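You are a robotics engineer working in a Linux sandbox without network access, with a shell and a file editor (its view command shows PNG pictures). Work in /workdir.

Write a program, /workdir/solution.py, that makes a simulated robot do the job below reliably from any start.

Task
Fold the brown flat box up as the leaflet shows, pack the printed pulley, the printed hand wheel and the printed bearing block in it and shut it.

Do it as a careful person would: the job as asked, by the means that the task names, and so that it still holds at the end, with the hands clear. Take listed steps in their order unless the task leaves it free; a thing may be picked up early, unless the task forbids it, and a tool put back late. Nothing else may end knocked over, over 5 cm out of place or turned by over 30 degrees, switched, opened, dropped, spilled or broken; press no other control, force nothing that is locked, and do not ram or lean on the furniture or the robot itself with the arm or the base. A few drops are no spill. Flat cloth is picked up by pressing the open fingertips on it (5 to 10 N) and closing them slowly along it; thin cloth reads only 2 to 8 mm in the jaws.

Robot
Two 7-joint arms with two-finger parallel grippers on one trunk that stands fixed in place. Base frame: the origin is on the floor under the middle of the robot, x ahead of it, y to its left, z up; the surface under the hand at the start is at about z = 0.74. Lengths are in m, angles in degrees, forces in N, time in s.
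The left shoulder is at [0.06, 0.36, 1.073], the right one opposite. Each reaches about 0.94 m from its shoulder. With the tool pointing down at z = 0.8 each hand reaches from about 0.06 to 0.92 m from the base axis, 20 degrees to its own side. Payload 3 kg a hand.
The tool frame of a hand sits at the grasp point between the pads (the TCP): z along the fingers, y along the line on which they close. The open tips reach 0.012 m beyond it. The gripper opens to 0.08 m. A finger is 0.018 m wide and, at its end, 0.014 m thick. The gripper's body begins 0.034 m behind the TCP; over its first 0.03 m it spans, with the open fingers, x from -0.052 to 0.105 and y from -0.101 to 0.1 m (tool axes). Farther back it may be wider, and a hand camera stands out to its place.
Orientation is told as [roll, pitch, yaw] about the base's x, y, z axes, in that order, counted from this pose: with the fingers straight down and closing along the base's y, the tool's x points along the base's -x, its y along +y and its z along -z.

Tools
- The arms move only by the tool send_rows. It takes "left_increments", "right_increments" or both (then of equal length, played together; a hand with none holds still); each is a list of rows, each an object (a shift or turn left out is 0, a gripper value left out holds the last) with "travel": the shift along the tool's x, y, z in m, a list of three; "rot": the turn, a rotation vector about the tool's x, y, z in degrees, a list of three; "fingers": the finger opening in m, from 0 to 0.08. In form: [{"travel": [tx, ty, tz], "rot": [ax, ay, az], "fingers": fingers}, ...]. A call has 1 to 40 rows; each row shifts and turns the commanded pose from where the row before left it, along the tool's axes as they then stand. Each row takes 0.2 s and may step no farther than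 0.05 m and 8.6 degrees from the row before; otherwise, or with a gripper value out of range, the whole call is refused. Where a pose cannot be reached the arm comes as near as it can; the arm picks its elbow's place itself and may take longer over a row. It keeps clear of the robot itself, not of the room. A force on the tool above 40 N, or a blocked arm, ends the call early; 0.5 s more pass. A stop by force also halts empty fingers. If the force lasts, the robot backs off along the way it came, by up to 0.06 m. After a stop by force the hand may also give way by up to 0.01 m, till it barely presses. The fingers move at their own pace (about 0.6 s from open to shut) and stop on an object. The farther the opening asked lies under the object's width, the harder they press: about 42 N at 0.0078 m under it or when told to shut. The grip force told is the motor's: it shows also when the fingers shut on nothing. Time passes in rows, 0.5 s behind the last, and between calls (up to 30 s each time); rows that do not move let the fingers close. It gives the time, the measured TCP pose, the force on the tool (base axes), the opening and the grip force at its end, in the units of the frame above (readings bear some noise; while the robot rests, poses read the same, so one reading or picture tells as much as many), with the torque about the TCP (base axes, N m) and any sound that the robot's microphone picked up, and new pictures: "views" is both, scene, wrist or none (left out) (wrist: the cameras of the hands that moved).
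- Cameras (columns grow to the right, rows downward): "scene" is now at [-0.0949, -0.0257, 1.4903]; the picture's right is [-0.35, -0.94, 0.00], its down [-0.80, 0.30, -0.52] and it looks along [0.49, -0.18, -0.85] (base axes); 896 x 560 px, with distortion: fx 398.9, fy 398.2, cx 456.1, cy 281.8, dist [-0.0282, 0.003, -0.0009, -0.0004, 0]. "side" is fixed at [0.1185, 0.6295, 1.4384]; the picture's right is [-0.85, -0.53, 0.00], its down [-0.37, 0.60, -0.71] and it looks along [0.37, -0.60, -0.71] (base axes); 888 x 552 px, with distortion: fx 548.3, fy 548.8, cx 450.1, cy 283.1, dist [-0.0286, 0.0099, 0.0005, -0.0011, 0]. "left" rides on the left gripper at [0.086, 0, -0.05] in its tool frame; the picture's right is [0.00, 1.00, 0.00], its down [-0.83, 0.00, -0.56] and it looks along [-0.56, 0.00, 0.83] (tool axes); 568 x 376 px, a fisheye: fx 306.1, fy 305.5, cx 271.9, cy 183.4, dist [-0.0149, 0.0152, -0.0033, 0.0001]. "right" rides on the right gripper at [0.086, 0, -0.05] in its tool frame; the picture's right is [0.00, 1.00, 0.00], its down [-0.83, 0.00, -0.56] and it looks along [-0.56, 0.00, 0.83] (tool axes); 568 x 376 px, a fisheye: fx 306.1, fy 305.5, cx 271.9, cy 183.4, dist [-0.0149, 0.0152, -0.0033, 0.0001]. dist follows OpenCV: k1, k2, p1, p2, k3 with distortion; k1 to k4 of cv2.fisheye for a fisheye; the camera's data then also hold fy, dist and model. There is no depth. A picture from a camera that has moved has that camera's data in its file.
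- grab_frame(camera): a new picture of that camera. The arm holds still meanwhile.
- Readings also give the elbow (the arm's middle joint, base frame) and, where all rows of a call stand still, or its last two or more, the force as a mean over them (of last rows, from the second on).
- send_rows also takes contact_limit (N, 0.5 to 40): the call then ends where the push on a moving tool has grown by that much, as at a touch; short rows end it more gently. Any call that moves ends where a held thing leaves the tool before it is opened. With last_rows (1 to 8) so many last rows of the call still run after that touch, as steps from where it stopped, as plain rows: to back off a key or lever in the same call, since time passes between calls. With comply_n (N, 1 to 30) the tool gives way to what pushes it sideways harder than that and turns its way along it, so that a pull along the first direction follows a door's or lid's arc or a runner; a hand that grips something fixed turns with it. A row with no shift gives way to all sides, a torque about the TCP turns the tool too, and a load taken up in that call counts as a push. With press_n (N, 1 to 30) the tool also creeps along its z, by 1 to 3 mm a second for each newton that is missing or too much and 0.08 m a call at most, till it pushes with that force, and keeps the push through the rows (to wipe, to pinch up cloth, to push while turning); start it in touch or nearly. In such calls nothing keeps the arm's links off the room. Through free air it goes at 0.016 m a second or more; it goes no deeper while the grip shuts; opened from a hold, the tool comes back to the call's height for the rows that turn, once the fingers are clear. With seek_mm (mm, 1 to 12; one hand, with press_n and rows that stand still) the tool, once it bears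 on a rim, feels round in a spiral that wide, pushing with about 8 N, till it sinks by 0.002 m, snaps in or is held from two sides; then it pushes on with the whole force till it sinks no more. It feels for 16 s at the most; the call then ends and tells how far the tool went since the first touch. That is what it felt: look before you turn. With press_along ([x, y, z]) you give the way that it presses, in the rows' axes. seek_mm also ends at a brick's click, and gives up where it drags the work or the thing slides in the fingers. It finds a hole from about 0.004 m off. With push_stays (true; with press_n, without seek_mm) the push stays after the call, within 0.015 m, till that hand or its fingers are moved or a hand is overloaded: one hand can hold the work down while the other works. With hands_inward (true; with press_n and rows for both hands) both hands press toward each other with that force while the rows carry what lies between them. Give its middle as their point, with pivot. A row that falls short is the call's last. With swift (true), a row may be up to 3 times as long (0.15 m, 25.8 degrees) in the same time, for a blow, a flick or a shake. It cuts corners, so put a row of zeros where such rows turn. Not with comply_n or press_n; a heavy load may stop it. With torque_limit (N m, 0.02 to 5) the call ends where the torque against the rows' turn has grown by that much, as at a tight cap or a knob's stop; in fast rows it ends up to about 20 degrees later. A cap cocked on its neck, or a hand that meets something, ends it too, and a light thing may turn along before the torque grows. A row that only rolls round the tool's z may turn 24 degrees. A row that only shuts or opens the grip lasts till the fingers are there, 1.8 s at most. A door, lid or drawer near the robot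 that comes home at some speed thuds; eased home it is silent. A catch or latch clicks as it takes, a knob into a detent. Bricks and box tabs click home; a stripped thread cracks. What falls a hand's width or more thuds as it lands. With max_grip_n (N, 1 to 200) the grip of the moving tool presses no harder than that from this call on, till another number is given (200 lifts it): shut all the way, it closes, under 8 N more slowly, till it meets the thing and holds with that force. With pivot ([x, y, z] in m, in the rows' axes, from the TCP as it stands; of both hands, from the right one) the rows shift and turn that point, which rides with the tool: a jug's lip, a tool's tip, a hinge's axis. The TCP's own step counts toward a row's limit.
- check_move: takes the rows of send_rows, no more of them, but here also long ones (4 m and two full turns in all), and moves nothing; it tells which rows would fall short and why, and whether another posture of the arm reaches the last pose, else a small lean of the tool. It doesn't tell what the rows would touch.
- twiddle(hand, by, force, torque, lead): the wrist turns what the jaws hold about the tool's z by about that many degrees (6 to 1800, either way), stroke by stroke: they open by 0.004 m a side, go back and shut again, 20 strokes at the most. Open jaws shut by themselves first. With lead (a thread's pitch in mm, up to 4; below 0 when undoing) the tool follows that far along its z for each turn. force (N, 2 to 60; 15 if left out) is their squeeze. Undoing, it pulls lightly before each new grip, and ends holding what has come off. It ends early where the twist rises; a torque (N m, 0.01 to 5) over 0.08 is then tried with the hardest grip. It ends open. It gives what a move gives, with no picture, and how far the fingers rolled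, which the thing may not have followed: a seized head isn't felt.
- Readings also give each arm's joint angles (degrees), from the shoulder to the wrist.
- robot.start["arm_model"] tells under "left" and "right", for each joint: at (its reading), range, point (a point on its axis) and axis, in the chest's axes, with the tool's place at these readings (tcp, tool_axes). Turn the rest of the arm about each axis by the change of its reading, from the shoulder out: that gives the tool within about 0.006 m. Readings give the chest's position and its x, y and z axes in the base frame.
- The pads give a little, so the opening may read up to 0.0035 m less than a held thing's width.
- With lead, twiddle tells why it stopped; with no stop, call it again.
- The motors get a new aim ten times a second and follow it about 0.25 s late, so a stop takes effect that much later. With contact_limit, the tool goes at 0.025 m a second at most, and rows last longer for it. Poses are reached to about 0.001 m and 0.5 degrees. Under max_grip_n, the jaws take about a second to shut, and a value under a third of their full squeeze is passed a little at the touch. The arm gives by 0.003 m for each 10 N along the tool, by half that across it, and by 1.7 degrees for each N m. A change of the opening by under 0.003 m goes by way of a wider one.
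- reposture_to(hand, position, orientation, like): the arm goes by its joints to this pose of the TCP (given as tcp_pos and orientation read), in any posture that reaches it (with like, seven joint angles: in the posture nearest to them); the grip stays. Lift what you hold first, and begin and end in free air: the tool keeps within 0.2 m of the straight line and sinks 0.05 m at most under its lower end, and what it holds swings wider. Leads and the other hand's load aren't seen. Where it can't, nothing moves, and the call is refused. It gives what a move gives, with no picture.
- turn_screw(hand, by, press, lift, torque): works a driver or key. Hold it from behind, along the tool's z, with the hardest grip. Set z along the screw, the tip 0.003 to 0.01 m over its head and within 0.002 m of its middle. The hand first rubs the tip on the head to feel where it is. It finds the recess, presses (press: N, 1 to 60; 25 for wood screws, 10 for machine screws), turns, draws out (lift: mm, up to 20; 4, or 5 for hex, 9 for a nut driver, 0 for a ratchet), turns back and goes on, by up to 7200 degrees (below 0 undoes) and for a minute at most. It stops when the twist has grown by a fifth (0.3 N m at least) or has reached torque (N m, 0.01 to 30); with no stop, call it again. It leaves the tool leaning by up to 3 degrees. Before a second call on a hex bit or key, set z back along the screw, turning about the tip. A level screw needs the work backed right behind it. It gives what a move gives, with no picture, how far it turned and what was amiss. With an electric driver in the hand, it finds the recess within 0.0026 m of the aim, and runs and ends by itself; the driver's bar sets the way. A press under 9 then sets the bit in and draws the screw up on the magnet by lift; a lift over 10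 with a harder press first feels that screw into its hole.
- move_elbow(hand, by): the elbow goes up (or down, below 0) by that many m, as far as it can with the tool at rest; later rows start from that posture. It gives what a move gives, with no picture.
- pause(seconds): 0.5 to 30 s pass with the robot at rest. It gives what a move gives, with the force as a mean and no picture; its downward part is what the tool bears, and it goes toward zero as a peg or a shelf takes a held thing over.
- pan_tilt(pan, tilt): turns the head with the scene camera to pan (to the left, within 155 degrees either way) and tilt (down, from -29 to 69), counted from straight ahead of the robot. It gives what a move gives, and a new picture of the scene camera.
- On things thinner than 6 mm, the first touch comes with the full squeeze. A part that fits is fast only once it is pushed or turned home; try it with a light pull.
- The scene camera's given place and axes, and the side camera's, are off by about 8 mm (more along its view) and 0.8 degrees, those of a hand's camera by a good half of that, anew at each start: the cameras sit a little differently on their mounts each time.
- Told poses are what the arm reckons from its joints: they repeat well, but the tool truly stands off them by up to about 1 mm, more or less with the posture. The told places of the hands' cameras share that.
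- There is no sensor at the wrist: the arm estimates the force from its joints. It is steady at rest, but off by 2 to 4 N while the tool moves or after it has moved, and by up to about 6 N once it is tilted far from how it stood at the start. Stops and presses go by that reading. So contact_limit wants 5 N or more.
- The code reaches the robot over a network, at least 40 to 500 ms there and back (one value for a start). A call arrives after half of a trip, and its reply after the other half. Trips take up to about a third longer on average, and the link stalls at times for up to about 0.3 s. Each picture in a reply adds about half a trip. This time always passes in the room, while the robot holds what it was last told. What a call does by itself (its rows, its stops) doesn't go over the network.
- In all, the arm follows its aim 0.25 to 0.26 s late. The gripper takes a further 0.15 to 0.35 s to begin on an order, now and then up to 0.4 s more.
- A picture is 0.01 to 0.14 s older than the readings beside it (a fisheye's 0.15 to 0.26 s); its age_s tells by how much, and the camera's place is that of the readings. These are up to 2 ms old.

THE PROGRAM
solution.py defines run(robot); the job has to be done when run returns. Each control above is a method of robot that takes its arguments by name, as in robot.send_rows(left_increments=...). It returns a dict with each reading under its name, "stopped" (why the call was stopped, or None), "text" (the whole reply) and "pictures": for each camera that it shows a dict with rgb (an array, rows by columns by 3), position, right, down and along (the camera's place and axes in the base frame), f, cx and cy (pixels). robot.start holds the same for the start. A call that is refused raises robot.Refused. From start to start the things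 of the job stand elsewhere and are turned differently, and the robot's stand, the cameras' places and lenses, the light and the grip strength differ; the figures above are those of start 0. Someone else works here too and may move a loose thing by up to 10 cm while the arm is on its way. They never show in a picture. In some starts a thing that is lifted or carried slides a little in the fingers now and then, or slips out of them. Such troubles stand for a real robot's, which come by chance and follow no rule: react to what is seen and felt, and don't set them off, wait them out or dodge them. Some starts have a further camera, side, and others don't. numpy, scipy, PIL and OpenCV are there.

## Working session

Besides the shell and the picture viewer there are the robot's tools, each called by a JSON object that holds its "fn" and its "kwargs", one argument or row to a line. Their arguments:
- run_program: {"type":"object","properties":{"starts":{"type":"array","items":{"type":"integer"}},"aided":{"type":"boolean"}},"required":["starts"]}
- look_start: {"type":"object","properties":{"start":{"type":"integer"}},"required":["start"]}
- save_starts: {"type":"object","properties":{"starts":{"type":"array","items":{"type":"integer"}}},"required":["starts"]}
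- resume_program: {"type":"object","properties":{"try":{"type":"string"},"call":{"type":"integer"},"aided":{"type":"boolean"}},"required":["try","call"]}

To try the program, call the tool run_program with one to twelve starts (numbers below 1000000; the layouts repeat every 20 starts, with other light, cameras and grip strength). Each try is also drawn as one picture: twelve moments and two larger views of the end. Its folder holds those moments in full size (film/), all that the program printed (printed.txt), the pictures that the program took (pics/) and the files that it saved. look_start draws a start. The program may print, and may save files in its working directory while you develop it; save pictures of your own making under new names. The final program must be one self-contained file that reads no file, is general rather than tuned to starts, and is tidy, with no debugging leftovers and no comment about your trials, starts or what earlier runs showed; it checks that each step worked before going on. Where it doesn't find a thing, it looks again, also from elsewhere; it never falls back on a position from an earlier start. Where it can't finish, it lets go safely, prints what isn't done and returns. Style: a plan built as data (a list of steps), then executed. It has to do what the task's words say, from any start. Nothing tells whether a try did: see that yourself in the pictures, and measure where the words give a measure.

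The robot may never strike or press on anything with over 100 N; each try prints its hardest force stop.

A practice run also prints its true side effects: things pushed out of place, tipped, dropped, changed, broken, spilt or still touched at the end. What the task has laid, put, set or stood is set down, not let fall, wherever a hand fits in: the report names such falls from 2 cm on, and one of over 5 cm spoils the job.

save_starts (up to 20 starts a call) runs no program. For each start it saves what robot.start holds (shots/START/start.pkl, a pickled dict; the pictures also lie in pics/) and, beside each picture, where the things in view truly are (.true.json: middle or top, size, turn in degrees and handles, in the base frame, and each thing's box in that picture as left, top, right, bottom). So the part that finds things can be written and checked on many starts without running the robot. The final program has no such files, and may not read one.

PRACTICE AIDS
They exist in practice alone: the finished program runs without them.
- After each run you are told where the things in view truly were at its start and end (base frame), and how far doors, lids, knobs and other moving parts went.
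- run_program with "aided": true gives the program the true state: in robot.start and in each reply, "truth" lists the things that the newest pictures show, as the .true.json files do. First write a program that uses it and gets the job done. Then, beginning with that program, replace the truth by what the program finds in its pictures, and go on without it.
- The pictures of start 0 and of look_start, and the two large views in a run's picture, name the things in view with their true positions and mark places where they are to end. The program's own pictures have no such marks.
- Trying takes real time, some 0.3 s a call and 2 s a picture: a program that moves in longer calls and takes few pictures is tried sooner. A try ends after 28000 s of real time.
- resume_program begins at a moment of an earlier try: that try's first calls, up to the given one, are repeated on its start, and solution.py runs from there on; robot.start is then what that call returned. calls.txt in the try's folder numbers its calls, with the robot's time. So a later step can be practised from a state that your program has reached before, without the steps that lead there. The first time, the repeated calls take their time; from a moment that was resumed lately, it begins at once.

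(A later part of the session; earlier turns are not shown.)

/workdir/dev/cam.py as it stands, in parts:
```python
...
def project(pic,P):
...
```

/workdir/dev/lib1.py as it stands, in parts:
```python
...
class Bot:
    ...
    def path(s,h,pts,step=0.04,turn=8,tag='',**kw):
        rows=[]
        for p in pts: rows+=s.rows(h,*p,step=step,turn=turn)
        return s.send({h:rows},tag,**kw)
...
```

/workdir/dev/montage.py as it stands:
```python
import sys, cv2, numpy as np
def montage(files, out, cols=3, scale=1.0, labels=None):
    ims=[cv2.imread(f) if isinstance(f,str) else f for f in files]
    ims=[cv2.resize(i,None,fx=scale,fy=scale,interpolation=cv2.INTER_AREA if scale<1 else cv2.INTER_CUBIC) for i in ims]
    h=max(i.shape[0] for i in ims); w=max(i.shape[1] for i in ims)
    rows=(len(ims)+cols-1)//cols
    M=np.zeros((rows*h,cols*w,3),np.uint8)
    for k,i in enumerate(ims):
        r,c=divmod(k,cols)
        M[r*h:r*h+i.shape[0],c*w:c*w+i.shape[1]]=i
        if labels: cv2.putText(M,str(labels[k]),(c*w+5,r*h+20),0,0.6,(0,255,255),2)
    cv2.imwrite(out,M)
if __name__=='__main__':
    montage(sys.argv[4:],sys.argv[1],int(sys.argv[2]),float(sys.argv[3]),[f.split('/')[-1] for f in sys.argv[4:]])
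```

```bash
cd /workdir
cat > dev/kin.py <<'E'
import numpy as np, pickle, cv2
from scipy.spatial.transform import Rotation as Rot
S0=pickle.load(open('/workdir/shots/0/start.pkl','rb')); AM=S0['arm_model']; CH=np.array([0,0,1.073])
def rod(a,t):
    K=np.array([[0,-a[2],a[1]],[a[2],0,-a[0]],[-a[1],a[0],0]]); return np.eye(3)+np.sin(t)*K+(1-np.cos(t))*K@K
class Arm:
    def __init__(s,h):
        m=AM[h]; s.h=h; s.at=np.array(m['at']); s.P=np.array(m['point'])+CH; s.A=np.array(m['axis']); s.A/=np.linalg.norm(s.A,axis=1)[:,None]
        s.tcp=np.array(m['tcp'])+CH; s.R=np.array(m['tool_axes']).T; s.rng=np.array(m['range'])
        u,_,v=np.linalg.svd(s.R); s.R=u@v
    def fk(s,q):
        R=np.eye(3); t=np.zeros(3); P=[];A=[]
        for i in range(7):
            P.append(R@s.P[i]+t); A.append(R@s.A[i])
            Q=rod(s.A[i],np.radians(q[i]-s.at[i])); t=t+R@(s.P[i]-Q@s.P[i]); R=R@Q
        return R@s.tcp+t,R@s.R,np.array(P),np.array(A)
    def ik(s,q,p,R,it=30):
        q=np.array(q,float)
        for _ in range(it):
            pc,Rc,P,A=s.fk(q); e=np.r_[p-pc,Rot.from_matrix(R@Rc.T).as_rotvec()*0.3]
            if np.linalg.norm(e)<2e-4: break
            J=np.r_[np.cross(A,pc-P).T,A.T*0.3]
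            n=np.linalg.norm(e); e=e*min(1,0.04/n)
            q=np.clip(q+np.degrees(J.T@np.linalg.solve(J@J.T+1e-4*np.eye(6),e)),s.rng[:,0],s.rng[:,1])
        pc,Rc,P,A=s.fk(q)
        return q,np.linalg.norm(p-pc),np.degrees(np.linalg.norm(Rot.from_matrix(R@Rc.T).as_rotvec()))
    def spheres(s,q,f=0.0):
        p,R,P,A=s.fk(q); W=P[4]; out=[]
        def cap(a,b,r,n=None):
            n=n or max(2,int(np.linalg.norm(b-a)/(0.6*r))+1)
            for t in np.linspace(0,1,n): out.append(np.r_[a+(b-a)*t,r])
        a5=A[4]*np.sign(A[4]@(W-P[3])); side=A[5]*(1 if s.h=='right' else -1)
        cap(P[1],P[2],0.062); cap(P[3]-A[3]*0.06,P[3]+A[3]*0.06,0.065)
        cap(W-a5*0.36,W-a5*0.22,0.06); cap(W-a5*0.22+side*0.02,W-a5*0.12+side*0.08,0.045); cap(W-a5*0.12+side*0.08,W+side*0.08,0.042)
        cap(W-side*0.005,W+side*0.075,0.05); cap(W,p-R[:,2]*0.207,0.045)
        cap(p-R[:,2]*0.135,p-R[:,2]*0.255,0.046)
        H=hand_spheres(f); H=np.c_[H[:,:3]@R.T+p,H[:,3]]
        return np.r_[np.array(out),H]
def hand_spheres(f):
    out=[]
    for y in np.linspace(-0.085,0.085,12):
        for z in (-0.049,-0.065,-0.08):
            for x in (-0.01,0.01): out.append([x*(1 if abs(y)>0.06 else 1.6),y,z,0.015])
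    for y in np.linspace(-0.06,0.06,5): out.append([0,y,-0.098,0.027])
    for y in (0.05,0.068): out.append([0,y,-0.127,0.026])
    out.append([0.086,0,-0.05,0.019])
    for t in np.linspace(0,1,6): out.append([0.086-0.056*t,0,-0.056-0.04*t,0.008])
    for sg in (-1,1):
        for z,y,r in ((0.005,0.007,0.008),(-0.006,0.009,0.009),(-0.017,0.015,0.009),(-0.028,0.018,0.009)): out.append([0,sg*(f/2+y),z,r])
    return np.array(out)
def clearance(a,b):
    d=np.linalg.norm(a[:,None,:3]-b[None,:,:3],axis=2)-a[:,None,3]-b[None,:,3]
    i,j=np.unravel_index(d.argmin(),d.shape); return d[i,j],i,j
ARM={h:Arm(h) for h in('left','right')}
def overlay(pic,qs,fs):
    from cam import project
    im=pic['rgb'][...,::-1].copy()
    for h in qs:
        S=ARM[h].spheres(qs[h],fs[h]); uv=project(pic,S[:,:3]); z=(S[:,:3]-pic['position'])@pic['along']
        for (u,v),r,zz in zip(uv,S[:,3],z):
            if zz>0.15 and abs(u)<2000 and abs(v)<2000: cv2.circle(im,(int(u),int(v)),int(r*pic['f']/zz),(0,0,255) if h=='left' else (0,160,0),1)
    return im
E
python3 - <<'E'
import sys,json; sys.path.insert(0,'dev')
from kin import *
from montage import montage
R='runs/011_start10'
L=[json.loads(l) for l in open(R+'/joints.jsonl')]
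# IK check
R0=np.diag([-1.,1,-1])
for h in('left','right'):
    q=np.array(L[0][h+'_joint angles'])
    for k in (1,2,3,4,5,6,7,12,15):
        d=L[k]; p=np.array(d[h+'_tcp_pos']); Rm=Rot.from_euler('xyz',d[h+'_orientation'],degrees=True).as_matrix()@R0
        q,e,er=ARM[h].ik(q,p,Rm,100)
        if k in(3,5,7,15): print(h,k,np.round(q-d[h+'_joint angles']), round(np.linalg.norm(ARM[h].fk(d[h+'_joint angles'])[0]-p),4))
d=L[16]; qs={h:d[h+'_joint angles'] for h in ARM}; fs={h:0.04 for h in ARM}
import glob
a=overlay(pickle.load(open(glob.glob(R+'/v07*pkl')[0],'rb')),qs,fs)
s=pickle.load(open('shots/0/start.pkl','rb')); qs={h:s[h+'_joint angles'] for h in ARM}
b=overlay(s['pictures']['scene'],qs,{h:0.08 for h in ARM})
montage([a[:,150:],b[:300,100:700]],'dev/m0.png',2,1.0)
E
```

```text
left 3 [ 0. -0.  0.  0. -0. -0.  0.] 0.0014
left 5 [-0.  0.  0. -0. -0. -0.  0.] 0.0003
left 7 [ 1.  0. -0.  0.  1. -0. -1.] 0.0009
left 15 [-1. -0.  0. -0. -1.  0.  1.] 0.0005
right 3 [ 0. -0. -0.  0. -0. -0. -0.] 0.0001
right 5 [-1.  1.  2. -0. -1.  0.  1.] 0.0008
right 7 [-3.  1.  3. -0. -2.  0.  1.] 0.0005
right 15 [-3.  1.  3. -0. -3.  1.  2.] 0.0005
```

View /workdir/dev/m0.png

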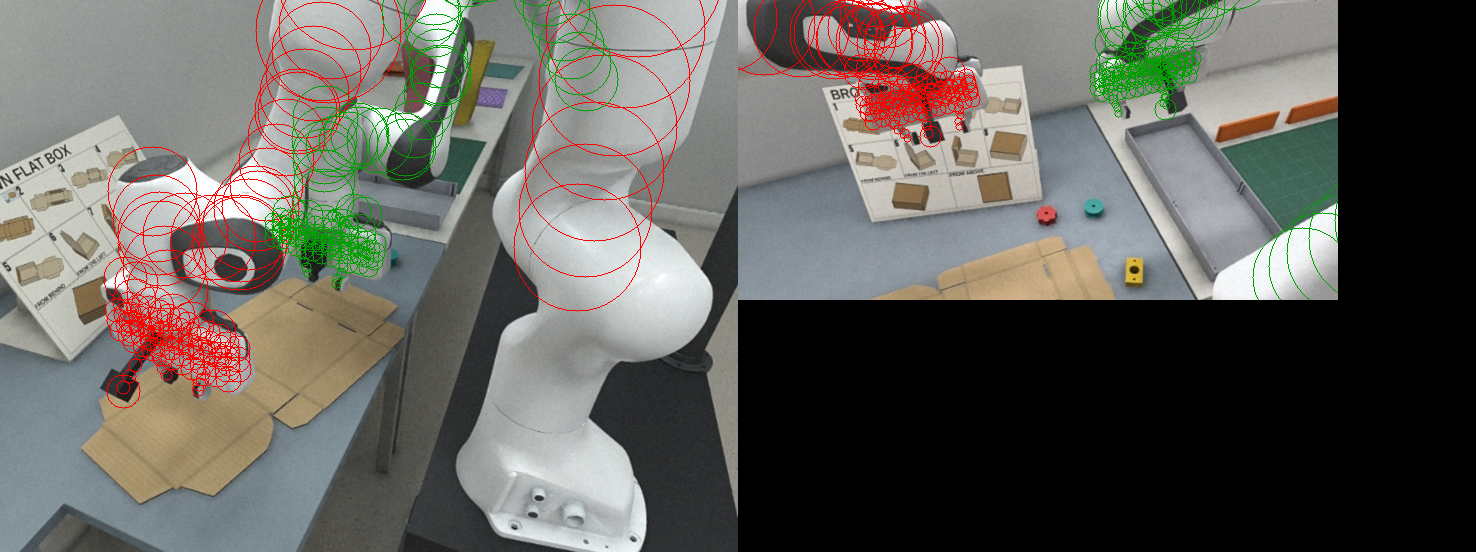

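```bash
cd /workdir; ls; ls dev runs
```

```text
dev
pics
runs
shots
solution.py
start0
dev:
cam.py
e1.py
kin.py
lib0.py
lib1.py
m0.png
m1.png
montage.py
show.sh

runs:
002_start0
003_start0
004_start0
005_start0
006_start0
007_start0
008_start0
009_start0
010_start0
011_start10
```

```bash
cd /workdir; cat dev/lib1.py; cat dev/kin.py; cat dev/cam.py; cat dev/show.sh
```

```text
import numpy as np, cv2, pickle
from scipy.spatial.transform import Rotation as Rot, Slerp
R0=np.diag([-1.,1,-1])
def rpy(r,p,y): return Rot.from_euler('xyz',[r,p,y],degrees=True).as_matrix()@R0
def to_rpy(R): return Rot.from_matrix(R@R0).as_euler('xyz',degrees=True)
def rot(ax,d): return Rot.from_euler(ax,d,degrees=True).as_matrix()
LOG=open('log.txt','a'); JL=open('joints.jsonl','a')
def log(*a): print(*a,file=LOG,flush=True)
def f4(v): return '['+' '.join('%.1f'%(x*1000) for x in v)+']'
def f1(v): return '['+' '.join('%.1f'%x for x in v)+']'
SHORT={'right side':'Rs','left side':'Ls','right back ear':'Rbe','left back ear':'Lbe','right front ear':'Rfe','left front ear':'Lfe','front wall':'fw','wall top':'top','inner wall':'in','back wall':'bw','lid':'lid','lid flap':'flap','right lid wing':'Rw','left lid wing':'Lw'}
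class Bot:
    """poses are given in the box frame (origin on the table under the floor's middle)"""
    def __init__(s,robot,c=None,yaw=None):
        s.r=robot; s.last=robot.start; s.cmd={}; s.n=0; s.ang={}
        for h in('left','right'): s.cmd[h]=s.pose(h)
        if c is not None: s.frame(c,yaw)
    def frame(s,c,yaw): s.c=np.array([c[0],c[1],0.74]); s.yaw=yaw; s.B=rot('z',yaw)
    def pose(s,h): return np.array(s.last[h+'_tcp_pos']),rpy(*s.last[h+'_orientation'])
    def tip(s,h):
        p,R=s.pose(h); return s.B.T@(p+R[:,2]*0.012-s.c)
    def F(s,h): return s.B.T@np.array(s.last[h+'_ft_force'])
    def world(s,tip,R):
        R=s.B@R; return s.c+s.B@np.array(tip,float)-R[:,2]*0.012,R
    def rows(s,h,tip,R,f=None,step=0.04,turn=8,n=None):
        p,R=s.world(tip,R); p0,Ra=s.cmd[h]
        rv=Rot.from_matrix(Ra.T@R).as_rotvec()
        n=n or max(1,int(np.ceil(max(np.linalg.norm(p-p0)/step,np.degrees(np.linalg.norm(rv))/turn))))
        out=[]
        for k in range(n):
            Rk=Ra@Rot.from_rotvec(rv*k/n).as_matrix()
            row={'travel':(Rk.T@(p-p0)/n).tolist(),'rot':np.degrees(rv/n).tolist()}
            if f is not None: row['fingers']=f
            out.append(row)
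        s.cmd[h]=(p,R); return out
    def send(s,rows,tag='',**kw):
        n=max(len(r) for r in rows.values())
        rows={h:r+[{}]*(n-len(r)) for h,r in rows.items()}
        for i in range(0,n,40):
            s.last=s.r.send_rows(**{h+'_increments':r[i:i+40] for h,r in rows.items()},**kw)
            if s.last['stopped']:
                pass
                for h in rows: s.cmd[h]=s.pose(h)
                break
        s.report(rows,tag); return s.last
    def report(s,hands,tag=''):
        import json
        print(json.dumps({k:v for k,v in s.last.items() if k.startswith(('left_','right_','clock','truth'))}|{'tag':tag}),file=JL,flush=True)
        known=('clock','left_','right_','chest','head','left joints','right joints','stops so far')
        extra=[l for l in s.last['text'].split('\n') if not l.startswith(known)]
        for h in hands:
            p,R=s.pose(h); e=s.B.T@(p-s.cmd[h][0]); er=np.degrees(Rot.from_matrix(s.B.T@R@s.cmd[h][1].T@s.B).as_rotvec())
            log('t%.0f'%s.last['clock'],tag,h[0].upper(),'tip',f4(s.tip(h)),'err',f4(e),f1(er),'F',f1(s.F(h)),'w %.1f g %.0f'%(s.last[h+'_gripper_width']*1000,s.last[h+'_grasp_force']),*[e.replace('the force on the tool changed by as much as was asked; the commanded pose now lies on the row\'s line, as far along as the tool got','contact') for e in extra],'|',s.truth(s.last))
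    def go(s,h,tip,R,f=None,step=0.04,turn=8,tag='',n=None,**kw):
        return s.send({h:s.rows(h,tip,R,f,step,turn,n)},tag,**kw)
    def path(s,h,pts,step=0.04,turn=8,tag='',**kw):
        rows=[]
        for p in pts: rows+=s.rows(h,*p,step=step,turn=turn)
        return s.send({h:rows},tag,**kw)
    def grip(s,h,f,tag='',**kw): return s.send({h:[{'fingers':f}]},tag,**kw)
    def look(s,*cams,tag=''):
        for cam in cams:
            r=s.r.grab_frame(camera=cam); pic=r['pictures'][cam]
            cv2.imwrite('v%02d_%s_%s.png'%(s.n,cam,tag),pic['rgb'][...,::-1]); pickle.dump(pic,open('v%02d_%s_%s.pkl'%(s.n,cam,tag),'wb')); s.n+=1
            log('   look',cam,tag,s.truth(r))
    def truth(s,r):
        A={}
        for t in r.get('truth',[]):
            n=t['name']
            if n=='brown flat box': s.box=t; s.boxp=s.B.T@(np.array(t['centre'])-s.c); A['box']='%s y%s t%s'%(f4(s.boxp),t['yaw'],t['tilt'])
            elif n.startswith('brown flat box ') and 'now' in t:
                s.ang[SHORT[n[15:]]]=t['now']
                if abs(t['now'])>0.25: A[SHORT[n[15:]]]=t['now']
        return ' '.join('%s=%s'%kv for kv in sorted(A.items()))
import numpy as np, pickle, cv2
from scipy.spatial.transform import Rotation as Rot
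S0=pickle.load(open('/workdir/shots/0/start.pkl','rb')); AM=S0['arm_model']; CH=np.array([0,0,1.073])
def rod(a,t):
    K=np.array([[0,-a[2],a[1]],[a[2],0,-a[0]],[-a[1],a[0],0]]); return np.eye(3)+np.sin(t)*K+(1-np.cos(t))*K@K
class Arm:
    def __init__(s,h):
        m=AM[h]; s.h=h; s.at=np.array(m['at']); s.P=np.array(m['point'])+CH; s.A=np.array(m['axis']); s.A/=np.linalg.norm(s.A,axis=1)[:,None]
        s.tcp=np.array(m['tcp'])+CH; s.R=np.array(m['tool_axes']).T; s.rng=np.array(m['range'])
        u,_,v=np.linalg.svd(s.R); s.R=u@v
    def fk(s,q):
        R=np.eye(3); t=np.zeros(3); P=[];A=[]
        for i in range(7):
            P.append(R@s.P[i]+t); A.append(R@s.A[i])
            Q=rod(s.A[i],np.radians(q[i]-s.at[i])); t=t+R@(s.P[i]-Q@s.P[i]); R=R@Q
        return R@s.tcp+t,R@s.R,np.array(P),np.array(A)
    def ik(s,q,p,R,it=30):
        q=np.array(q,float)
        for _ in range(it):
            pc,Rc,P,A=s.fk(q); e=np.r_[p-pc,Rot.from_matrix(R@Rc.T).as_rotvec()*0.3]
            if np.linalg.norm(e)<2e-4: break
            J=np.r_[np.cross(A,pc-P).T,A.T*0.3]
            n=np.linalg.norm(e); e=e*min(1,0.04/n)
            q=np.clip(q+np.degrees(J.T@np.linalg.solve(J@J.T+1e-4*np.eye(6),e)),s.rng[:,0],s.rng[:,1])
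        pc,Rc,P,A=s.fk(q)
        return q,np.linalg.norm(p-pc),np.degrees(np.linalg.norm(Rot.from_matrix(R@Rc.T).as_rotvec()))
    def spheres(s,q,f=0.0):
        p,R,P,A=s.fk(q); W=P[4]; out=[]
        def cap(a,b,r,n=None):
            n=n or max(2,int(np.linalg.norm(b-a)/(0.6*r))+1)
            for t in np.linspace(0,1,n): out.append(np.r_[a+(b-a)*t,r])
        a5=A[4]*np.sign(A[4]@(W-P[3])); side=A[5]*(1 if s.h=='right' else -1)
        cap(P[1],P[2],0.062); cap(P[3]-A[3]*0.06,P[3]+A[3]*0.06,0.065)
        cap(W-a5*0.36,W-a5*0.22,0.06); cap(W-a5*0.22+side*0.02,W-a5*0.12+side*0.08,0.045); cap(W-a5*0.12+side*0.08,W+side*0.08,0.042)
        cap(W-side*0.005,W+side*0.075,0.05); cap(W,p-R[:,2]*0.207,0.045)
        cap(p-R[:,2]*0.135,p-R[:,2]*0.255,0.046)
        H=hand_spheres(f); H=np.c_[H[:,:3]@R.T+p,H[:,3]]
        return np.r_[np.array(out),H]
def hand_spheres(f):
    out=[]
    for y in np.linspace(-0.085,0.085,12):
        for z in (-0.049,-0.065,-0.08):
            for x in (-0.01,0.01): out.append([x*(1 if abs(y)>0.06 else 1.6),y,z,0.015])
    for y in np.linspace(-0.06,0.06,5): out.append([0,y,-0.098,0.027])
    for y in (0.05,0.068): out.append([0,y,-0.127,0.026])
    out.append([0.086,0,-0.05,0.019])
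    for t in np.linspace(0,1,6): out.append([0.086-0.056*t,0,-0.056-0.04*t,0.008])
    for sg in (-1,1):
        for z,y,r in ((0.005,0.007,0.008),(-0.006,0.009,0.009),(-0.017,0.015,0.009),(-0.028,0.018,0.009)): out.append([0,sg*(f/2+y),z,r])
    return np.array(out)
def clearance(a,b):
    d=np.linalg.norm(a[:,None,:3]-b[None,:,:3],axis=2)-a[:,None,3]-b[None,:,3]
    i,j=np.unravel_index(d.argmin(),d.shape); return d[i,j],i,j
ARM={h:Arm(h) for h in('left','right')}
def overlay(pic,qs,fs):
    from cam import project
    im=pic['rgb'][...,::-1].copy()
    for h in qs:
        S=ARM[h].spheres(qs[h],fs[h]); uv=project(pic,S[:,:3]); z=(S[:,:3]-pic['position'])@pic['along']
        for (u,v),r,zz in zip(uv,S[:,3],z):
            if zz>0.15 and abs(u)<2000 and abs(v)<2000: cv2.circle(im,(int(u),int(v)),int(r*pic['f']/zz),(0,0,255) if h=='left' else (0,160,0),1)
    return im
import numpy as np, cv2
def project(pic,P):
    P=np.asarray(P,float); d=P-np.asarray(pic['position'])
    x=d@np.asarray(pic['right']); y=d@np.asarray(pic['down']); z=d@np.asarray(pic['along'])
    k=pic['dist']
    if pic['model']=='fisheye':
        r=np.hypot(x,y)+1e-12; t=np.arctan2(r,z); t2=t*t
        s=t*(1+t2*(k[0]+t2*(k[1]+t2*(k[2]+t2*k[3]))))/r
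        u,v=x*s,y*s
    else:
        z=np.maximum(z,1e-6); a,b=x/z,y/z; r2=a*a+b*b; g=1+r2*(k[0]+r2*(k[1]+r2*k[4]))
        u=a*g+2*k[2]*a*b+k[3]*(r2+2*a*a); v=b*g+k[2]*(r2+2*b*b)+2*k[3]*a*b
    return np.stack([pic['f']*u+pic['cx'],pic['fy']*v+pic['cy']],-1)
def ortho(pic,c,yaw,xr,yr,res,z=0.743):
    # picture: right = -y_b, up = +x_b
    xs=np.arange(xr[1],xr[0],-res); ys=np.arange(yr[1],yr[0],-res)
    X,Y=np.meshgrid(xs,ys,indexing='ij'); a=np.radians(yaw)
    P=np.stack([c[0]+X*np.cos(a)-Y*np.sin(a),c[1]+X*np.sin(a)+Y*np.cos(a),np.full_like(X,z)],-1)
    uv=project(pic,P).astype(np.float32)
    return cv2.remap(pic['rgb'],uv[...,0],uv[...,1],cv2.INTER_CUBIC)
#!/bin/bash
# show.sh [run] : log + montage of v*.png of the newest (or given) run
R=${1:-$(ls -d runs/* | sort | tail -1)}
cut -c1-230 $R/log.txt; tail -5 $R/printed.txt | cut -c1-300
```

```bash
cd /workdir; cat dev/e1.py; cat shots/0/pics/000_scene.true.json | head -c 6000; ls runs/002_start0 runs/011_start10 runs/011_start10/*/ | head -80
```

```text
def run(robot):
    b=Bot(robot,[0.456,0.218],-20)
    RL=rpy(0,0,-90); RR=rpy(0,0,90)
    # survey pictures
    b.send({'left':b.rows('left',[-0.05,0.25,0.25],rpy(0,0,-20),0.08),'right':b.rows('right',[0.0,-0.35,0.25],rpy(0,0,20),0.08)})
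    b.look('scene')
    for h,yaw,cam in (('left',0,[-0.06,0.12,0.26]),('left',-90,[0,0.2,0.24]),('left',-90,[0,0.42,0.24]),('right',0,[-0.06,-0.06,0.26]),('right',90,[0,-0.15,0.24])):
        R=rpy(0,0,yaw)@rot('y',18)
        b.go(h,np.array(cam)-R@np.array([0.086,0,-0.062]),R); b.look(h)
    b.go('right',[0,-0.25,0.1],RR)
    # one hand: drag and twist
    b.go('left',[0,0.0,0.008],RL)
    b.send({'left':[{}]*3},press_n=6,tag='press')
    b.cmd['left']=b.pose('left'); z=b.tip('left')[2]
    b.go('left',[-0.03,0.0,z],RL,step=0.008,press_n=6,tag='drag')
    b.cmd['left']=b.pose('left'); z=b.tip('left')[2]
    b.go('left',[-0.03,0.0,z],rpy(0,0,-80),turn=3,press_n=6,tag='twist')
    b.go('left',[-0.03,0.0,0.05],rpy(0,0,-80))
    # two hands
    b.send({'left':b.rows('left',[0,0.25,0.05],RL,0.04),'right':b.rows('right',[-0.03,-0.05,0.05],RR,0.04)})
    b.send({'left':b.rows('left',[0,0.25,0.006],RL),'right':b.rows('right',[-0.03,-0.05,0.006],RR)})
    b.send({'left':[{}]*3,'right':[{}]*3},press_n=6,tag='press2')
    for h in('left','right'): b.cmd[h]=b.pose(h)
    Q=rot('z',12)
    tl=Q@np.array([0.03,0.3,0])+[-0.05,-0.05,b.tip('left')[2]]; tr=np.array([-0.05,-0.05,b.tip('right')[2]])
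    b.send({'left':b.rows('left',tl,Q@RL,n=10),'right':b.rows('right',tr,Q@RR,n=10)},press_n=6,tag='drag2')
    for h in('left','right'): b.cmd[h]=b.pose(h)
    b.send({'left':b.rows('left',tl+[0,0,0.1],Q@RL),'right':b.rows('right',tr+[0,0,0.1],Q@RR)},tag='up')
    b.look('left','side')
    b.last=robot.move_elbow(hand='left',by=-0.08); b.report(['left'],'elbow')
    b.go('left',tl+[0.1,-0.05,0.1],Q@RL); b.go('left',tl+[-0.1,0.0,0.1],Q@RL)
    b.look('scene')
{"time_s": 0.0, "things": [{"name": "brown flat box", "centre": [0.352, 0.003, 0.741], "size": [0.173, 0.183, 0.003], "yaw": 2.0, "tilt": 0, "foot_top_z": [0.74, 0.743], "box": [327, 257, 432, 353]}, {"name": "printed pulley", "centre": [0.533, -0.24, 0.75], "size": [0.048, 0.048, 0.02], "yaw": 66.0, "tilt": 0, "foot_top_z": [0.74, 0.76], "box": [446, 199, 466, 218]}, {"name": "brown flat box inside", "top": [0.352, 0.004, 0.743], "size": [0.146, 0.146], "yaw": 2.0}, {"name": "printed hand wheel", "centre": [0.552, -0.126, 0.75], "size": [0.05, 0.049, 0.02], "yaw": -145.0, "tilt": 0, "foot_top_z": [0.74, 0.76], "box": [398, 206, 419, 227]}, {"name": "printed bearing block", "centre": [0.328, -0.26, 0.75], "size": [0.064, 0.036, 0.02], "yaw": 156.0, "tilt": 0, "foot_top_z": [0.74, 0.76], "box": [487, 258, 505, 288]}, {"name": "box leaflet", "centre": [0.743, 0.057, 0.873], "size": [0.42, 0.193, 0.265], "yaw": -101.0, "tilt": 0, "foot_top_z": [0.74, 1.005], "box": [183, 66, 405, 223]}, {"name": "brown flat box right side", "centre": [0.464, 0.007, 0.741], "moves": "turns", "axis": [0.04, -1.0, 0.0], "pivot": [0.439, 0.006, 0.741], "now": 0.0, "shut_open": [90.0, 0.0], "box": [323, 242, 405, 283]}, {"name": "brown flat box right back ear", "centre": [0.46, 0.123, 0.741], "handles": [[0.455, 0.145, 0.741]], "moves": "turns",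 "axis": [1.0, 0.04, 0.0], "pivot": [0.462, 0.095, 0.741], "now": 0.0, "shut_open": [90.0, 0.0], "box": [299, 266, 328, 290]}, {"name": "cloth tray", "centre": [0.5, -0.51, 0.76], "size": [0.2, 0.5, 0.04], "yaw": -90.0, "tilt": 0, "foot_top_z": [0.74, 0.78], "box": [487, 112, 646, 283]}, {"name": "brown flat box right front ear", "centre": [0.468, -0.111, 0.741], "handles": [[0.465, -0.134, 0.741]], "moves": "turns", "axis": [-1.0, -0.04, 0.0], "pivot": [0.468, -0.081, 0.741], "now": -0.0, "shut_open": [90.0, 0.0], "box": [398, 236, 429, 257]}, {"name": "brown flat box inner wall", "centre": [0.358, -0.172, 0.741], "handles": [[0.359, -0.189, 0.741]], "moves": "turns", "axis": [-1.0, -0.04, 0.0], "pivot": [0.358, -0.147, 0.741], "now": 0.0, "shut_open": [90.0, 0.0], "box": [430, 245, 478, 311]}, {"name": "brown flat box right lid wing", "centre": [0.446, 0.239, 0.741], "handles": [[0.461, 0.251, 0.741]], "moves": "turns", "axis": [0.04, -1.0, 0.0], "pivot": [0.426, 0.235, 0.741], "now": 0.0, "shut_open": [90.0, 0.0], "box": [226, 285, 301, 318]}, {"name": "brown flat box back wall", "centre": [0.348, 0.12, 0.741], "moves": "turns", "axis": [1.0, 0.04, 0.0], "pivot": [0.349, 0.094, 0.741], "now": -0.0, "shut_open": [90.0, 0.0], "box": [304, 283, 346, 362]}, {"name": "brown flat box wall top", "centre": [0.357, -0.143, 0.741], "moves": "turns", "axis": [-1.0, -0.04, 0.0], "pivot": [0.357, -0.14, 0.741], "now": -0.0, "shut_open": [90.0, 0.0], "box": [428, 250, 457, 312]}, {"name": "brown flat box front wall", "centre": [0.356, -0.114, 0.741], "moves": "turns", "axis": [-1.0, -0.04, 0.0], "pivot": [0.356, -0.089, 0.741], "now": -0.0, "shut_open": [90.0, 0.0], "box": [405, 250, 455, 321]}, {"name": "brown flat box lid", "centre": [0.344, 0.232, 0.741], "moves": "turns", "axis":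 [1.0, 0.04, 0.0], "pivot": [0.347, 0.145, 0.741], "now": 0.0, "shut_open": [90.0, 0.0], "box": [223, 292, 319, 393]}]}runs/002_start0:
blank0.pkl
blank1.pkl
blank2.pkl
blank3.pkl
calls.txt
film
film.png
leaf0.pkl
leaf1.pkl
leaf2.pkl
leaf3.pkl
leaf4.pkl
leaf5.pkl
leaf6.pkl
pics
printed.txt
scene.pkl
side.pkl
solution.py

runs/011_start10:
calls.txt
film
film.png
joints.jsonl
log.txt
pics
printed.txt
solution.py
v00_scene_.pkl
v00_scene_.png
v01_left_.pkl
v01_left_.png
v02_left_.pkl
v02_left_.png
v03_left_.pkl
v03_left_.png
v04_right_.pkl
v04_right_.png
v05_right_.pkl
v05_right_.png
v06_left_.pkl
v06_left_.png
v07_side_.pkl
v07_side_.png
v08_scene_.pkl
v08_scene_.png

runs/011_start10/film/:
00_0s.png
01_2s.png
02_9s.png
03_9s.png
04_17s.png
05_23s.png
06_29s.png
07_35s.png
08_42s.png
09_42s.png
10_42s.png
11_42s.png

runs/011_start10/pics/:
000_left.json
000_left.png
000_right.json
000_right.png
000_scene.json
000_scene.png
000_side.json
000_side.png
002_scene.json
002_scene.png
004_left.json
004_left.png
007_left.json
007_left.png
009_left.json
009_left.png
```

View /workdir/start0/pics/000_scene.png

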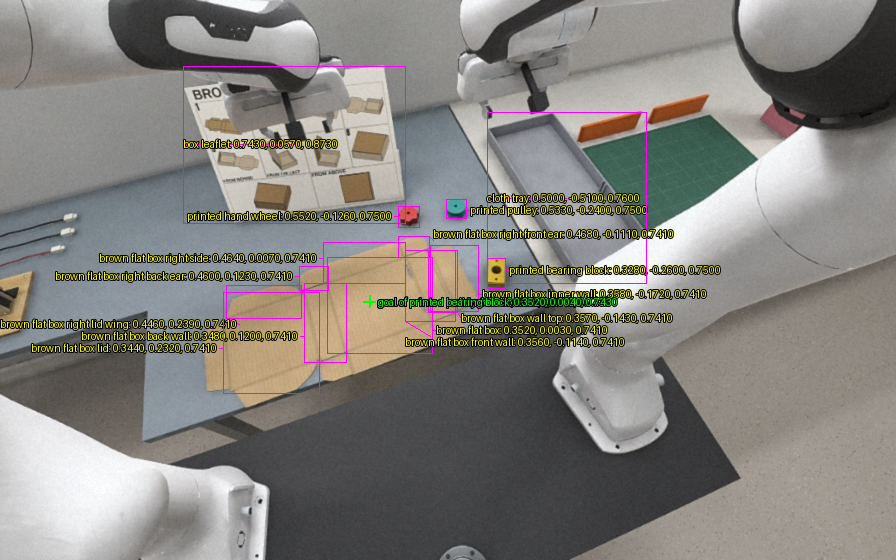

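View /workdir/start0/pics/000_side.png

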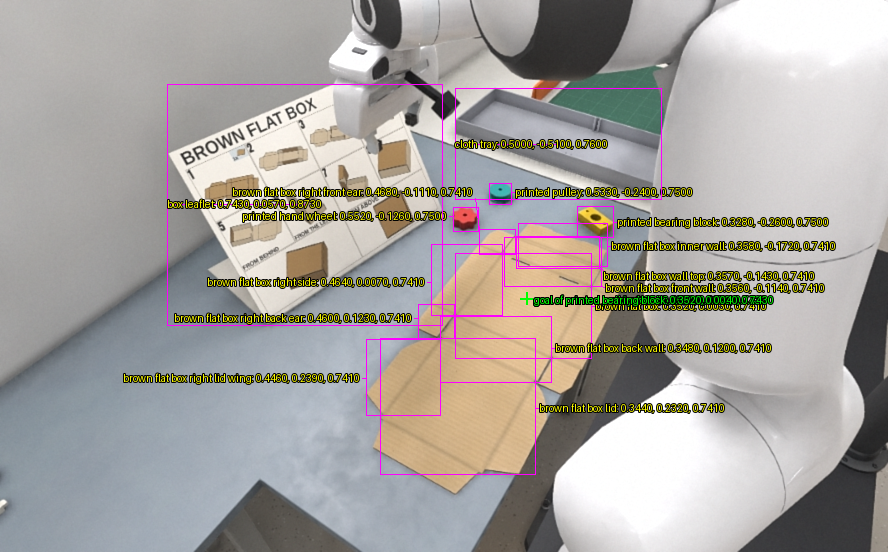

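```bash
cd /workdir; ls pics; python3 - <<'E'
import pickle,cv2,numpy as np,sys
sys.path.insert(0,'dev')
from cam import *
ims=[pickle.load(open(f'runs/002_start0/leaf{i}.pkl','rb')) for i in range(7)]
from montage import montage
for i,p in enumerate(ims): cv2.imwrite(f'/tmp/l{i}.png',p['rgb'][...,::-1])
montage([f'/tmp/l{i}.png' for i in range(7)],'dev/m0.png',3,0.9)
E
```

```text
(no output)
```

View /workdir/dev/m0.png

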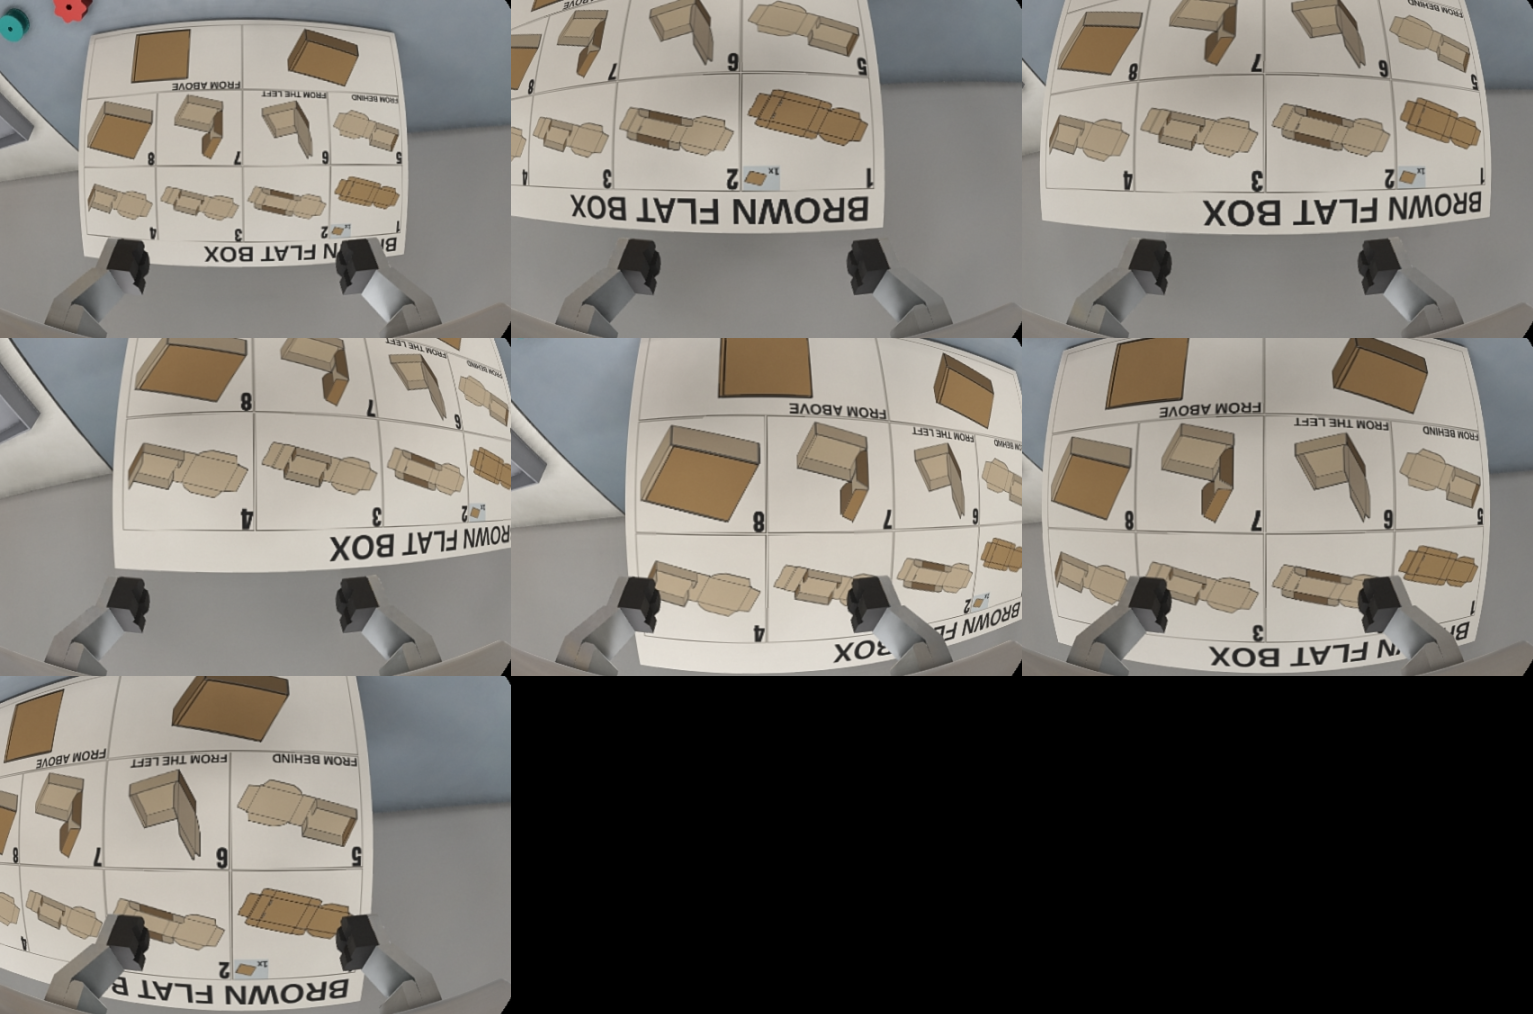

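```bash
cd /workdir; sed -i "s/side=A\[5\]\*(1 if s.h=='right' else -1)/side=A[5]/" dev/kin.py
python3 - <<'E'
import sys,json,pickle,cv2,numpy as np
sys.path.insert(0,'dev')
from kin import *
from montage import montage
J=[json.loads(l) for l in open('runs/011_start10/joints.jsonl')]
fs=[]
for k,(f,j) in enumerate((('v00_scene_',J[0]),('v08_scene_',J[-1]),('v07_side_',[j for j in J if j['tag']=='up'][0]))):
    pic=pickle.load(open(f'runs/011_start10/{f}.pkl','rb'))
    key=[k for k in j if 'joint' in k and k.startswith('left')][0][4:]
    im=overlay(pic,{h:j[h+key] for h in('left','right')},{h:j[h+'_gripper_width'] for h in('left','right')})
    cv2.imwrite(f'/tmp/o{k}.png',im); fs.append(f'/tmp/o{k}.png')
montage(fs[:2],'dev/m0.png',2,0.9)
print(J[0].keys())
E
```

```text
dict_keys(['clock', 'left_tcp_pos', 'left_orientation', 'left_ft_force', 'left_ft_torque', 'left_gripper_width', 'left_grasp_force', 'left_joint angles', 'left_elbow', 'right_tcp_pos', 'right_orientation', 'right_ft_force', 'right_ft_torque', 'right_gripper_width', 'right_grasp_force', 'right_joint angles', 'right_elbow', 'truth', 'tag'])
```

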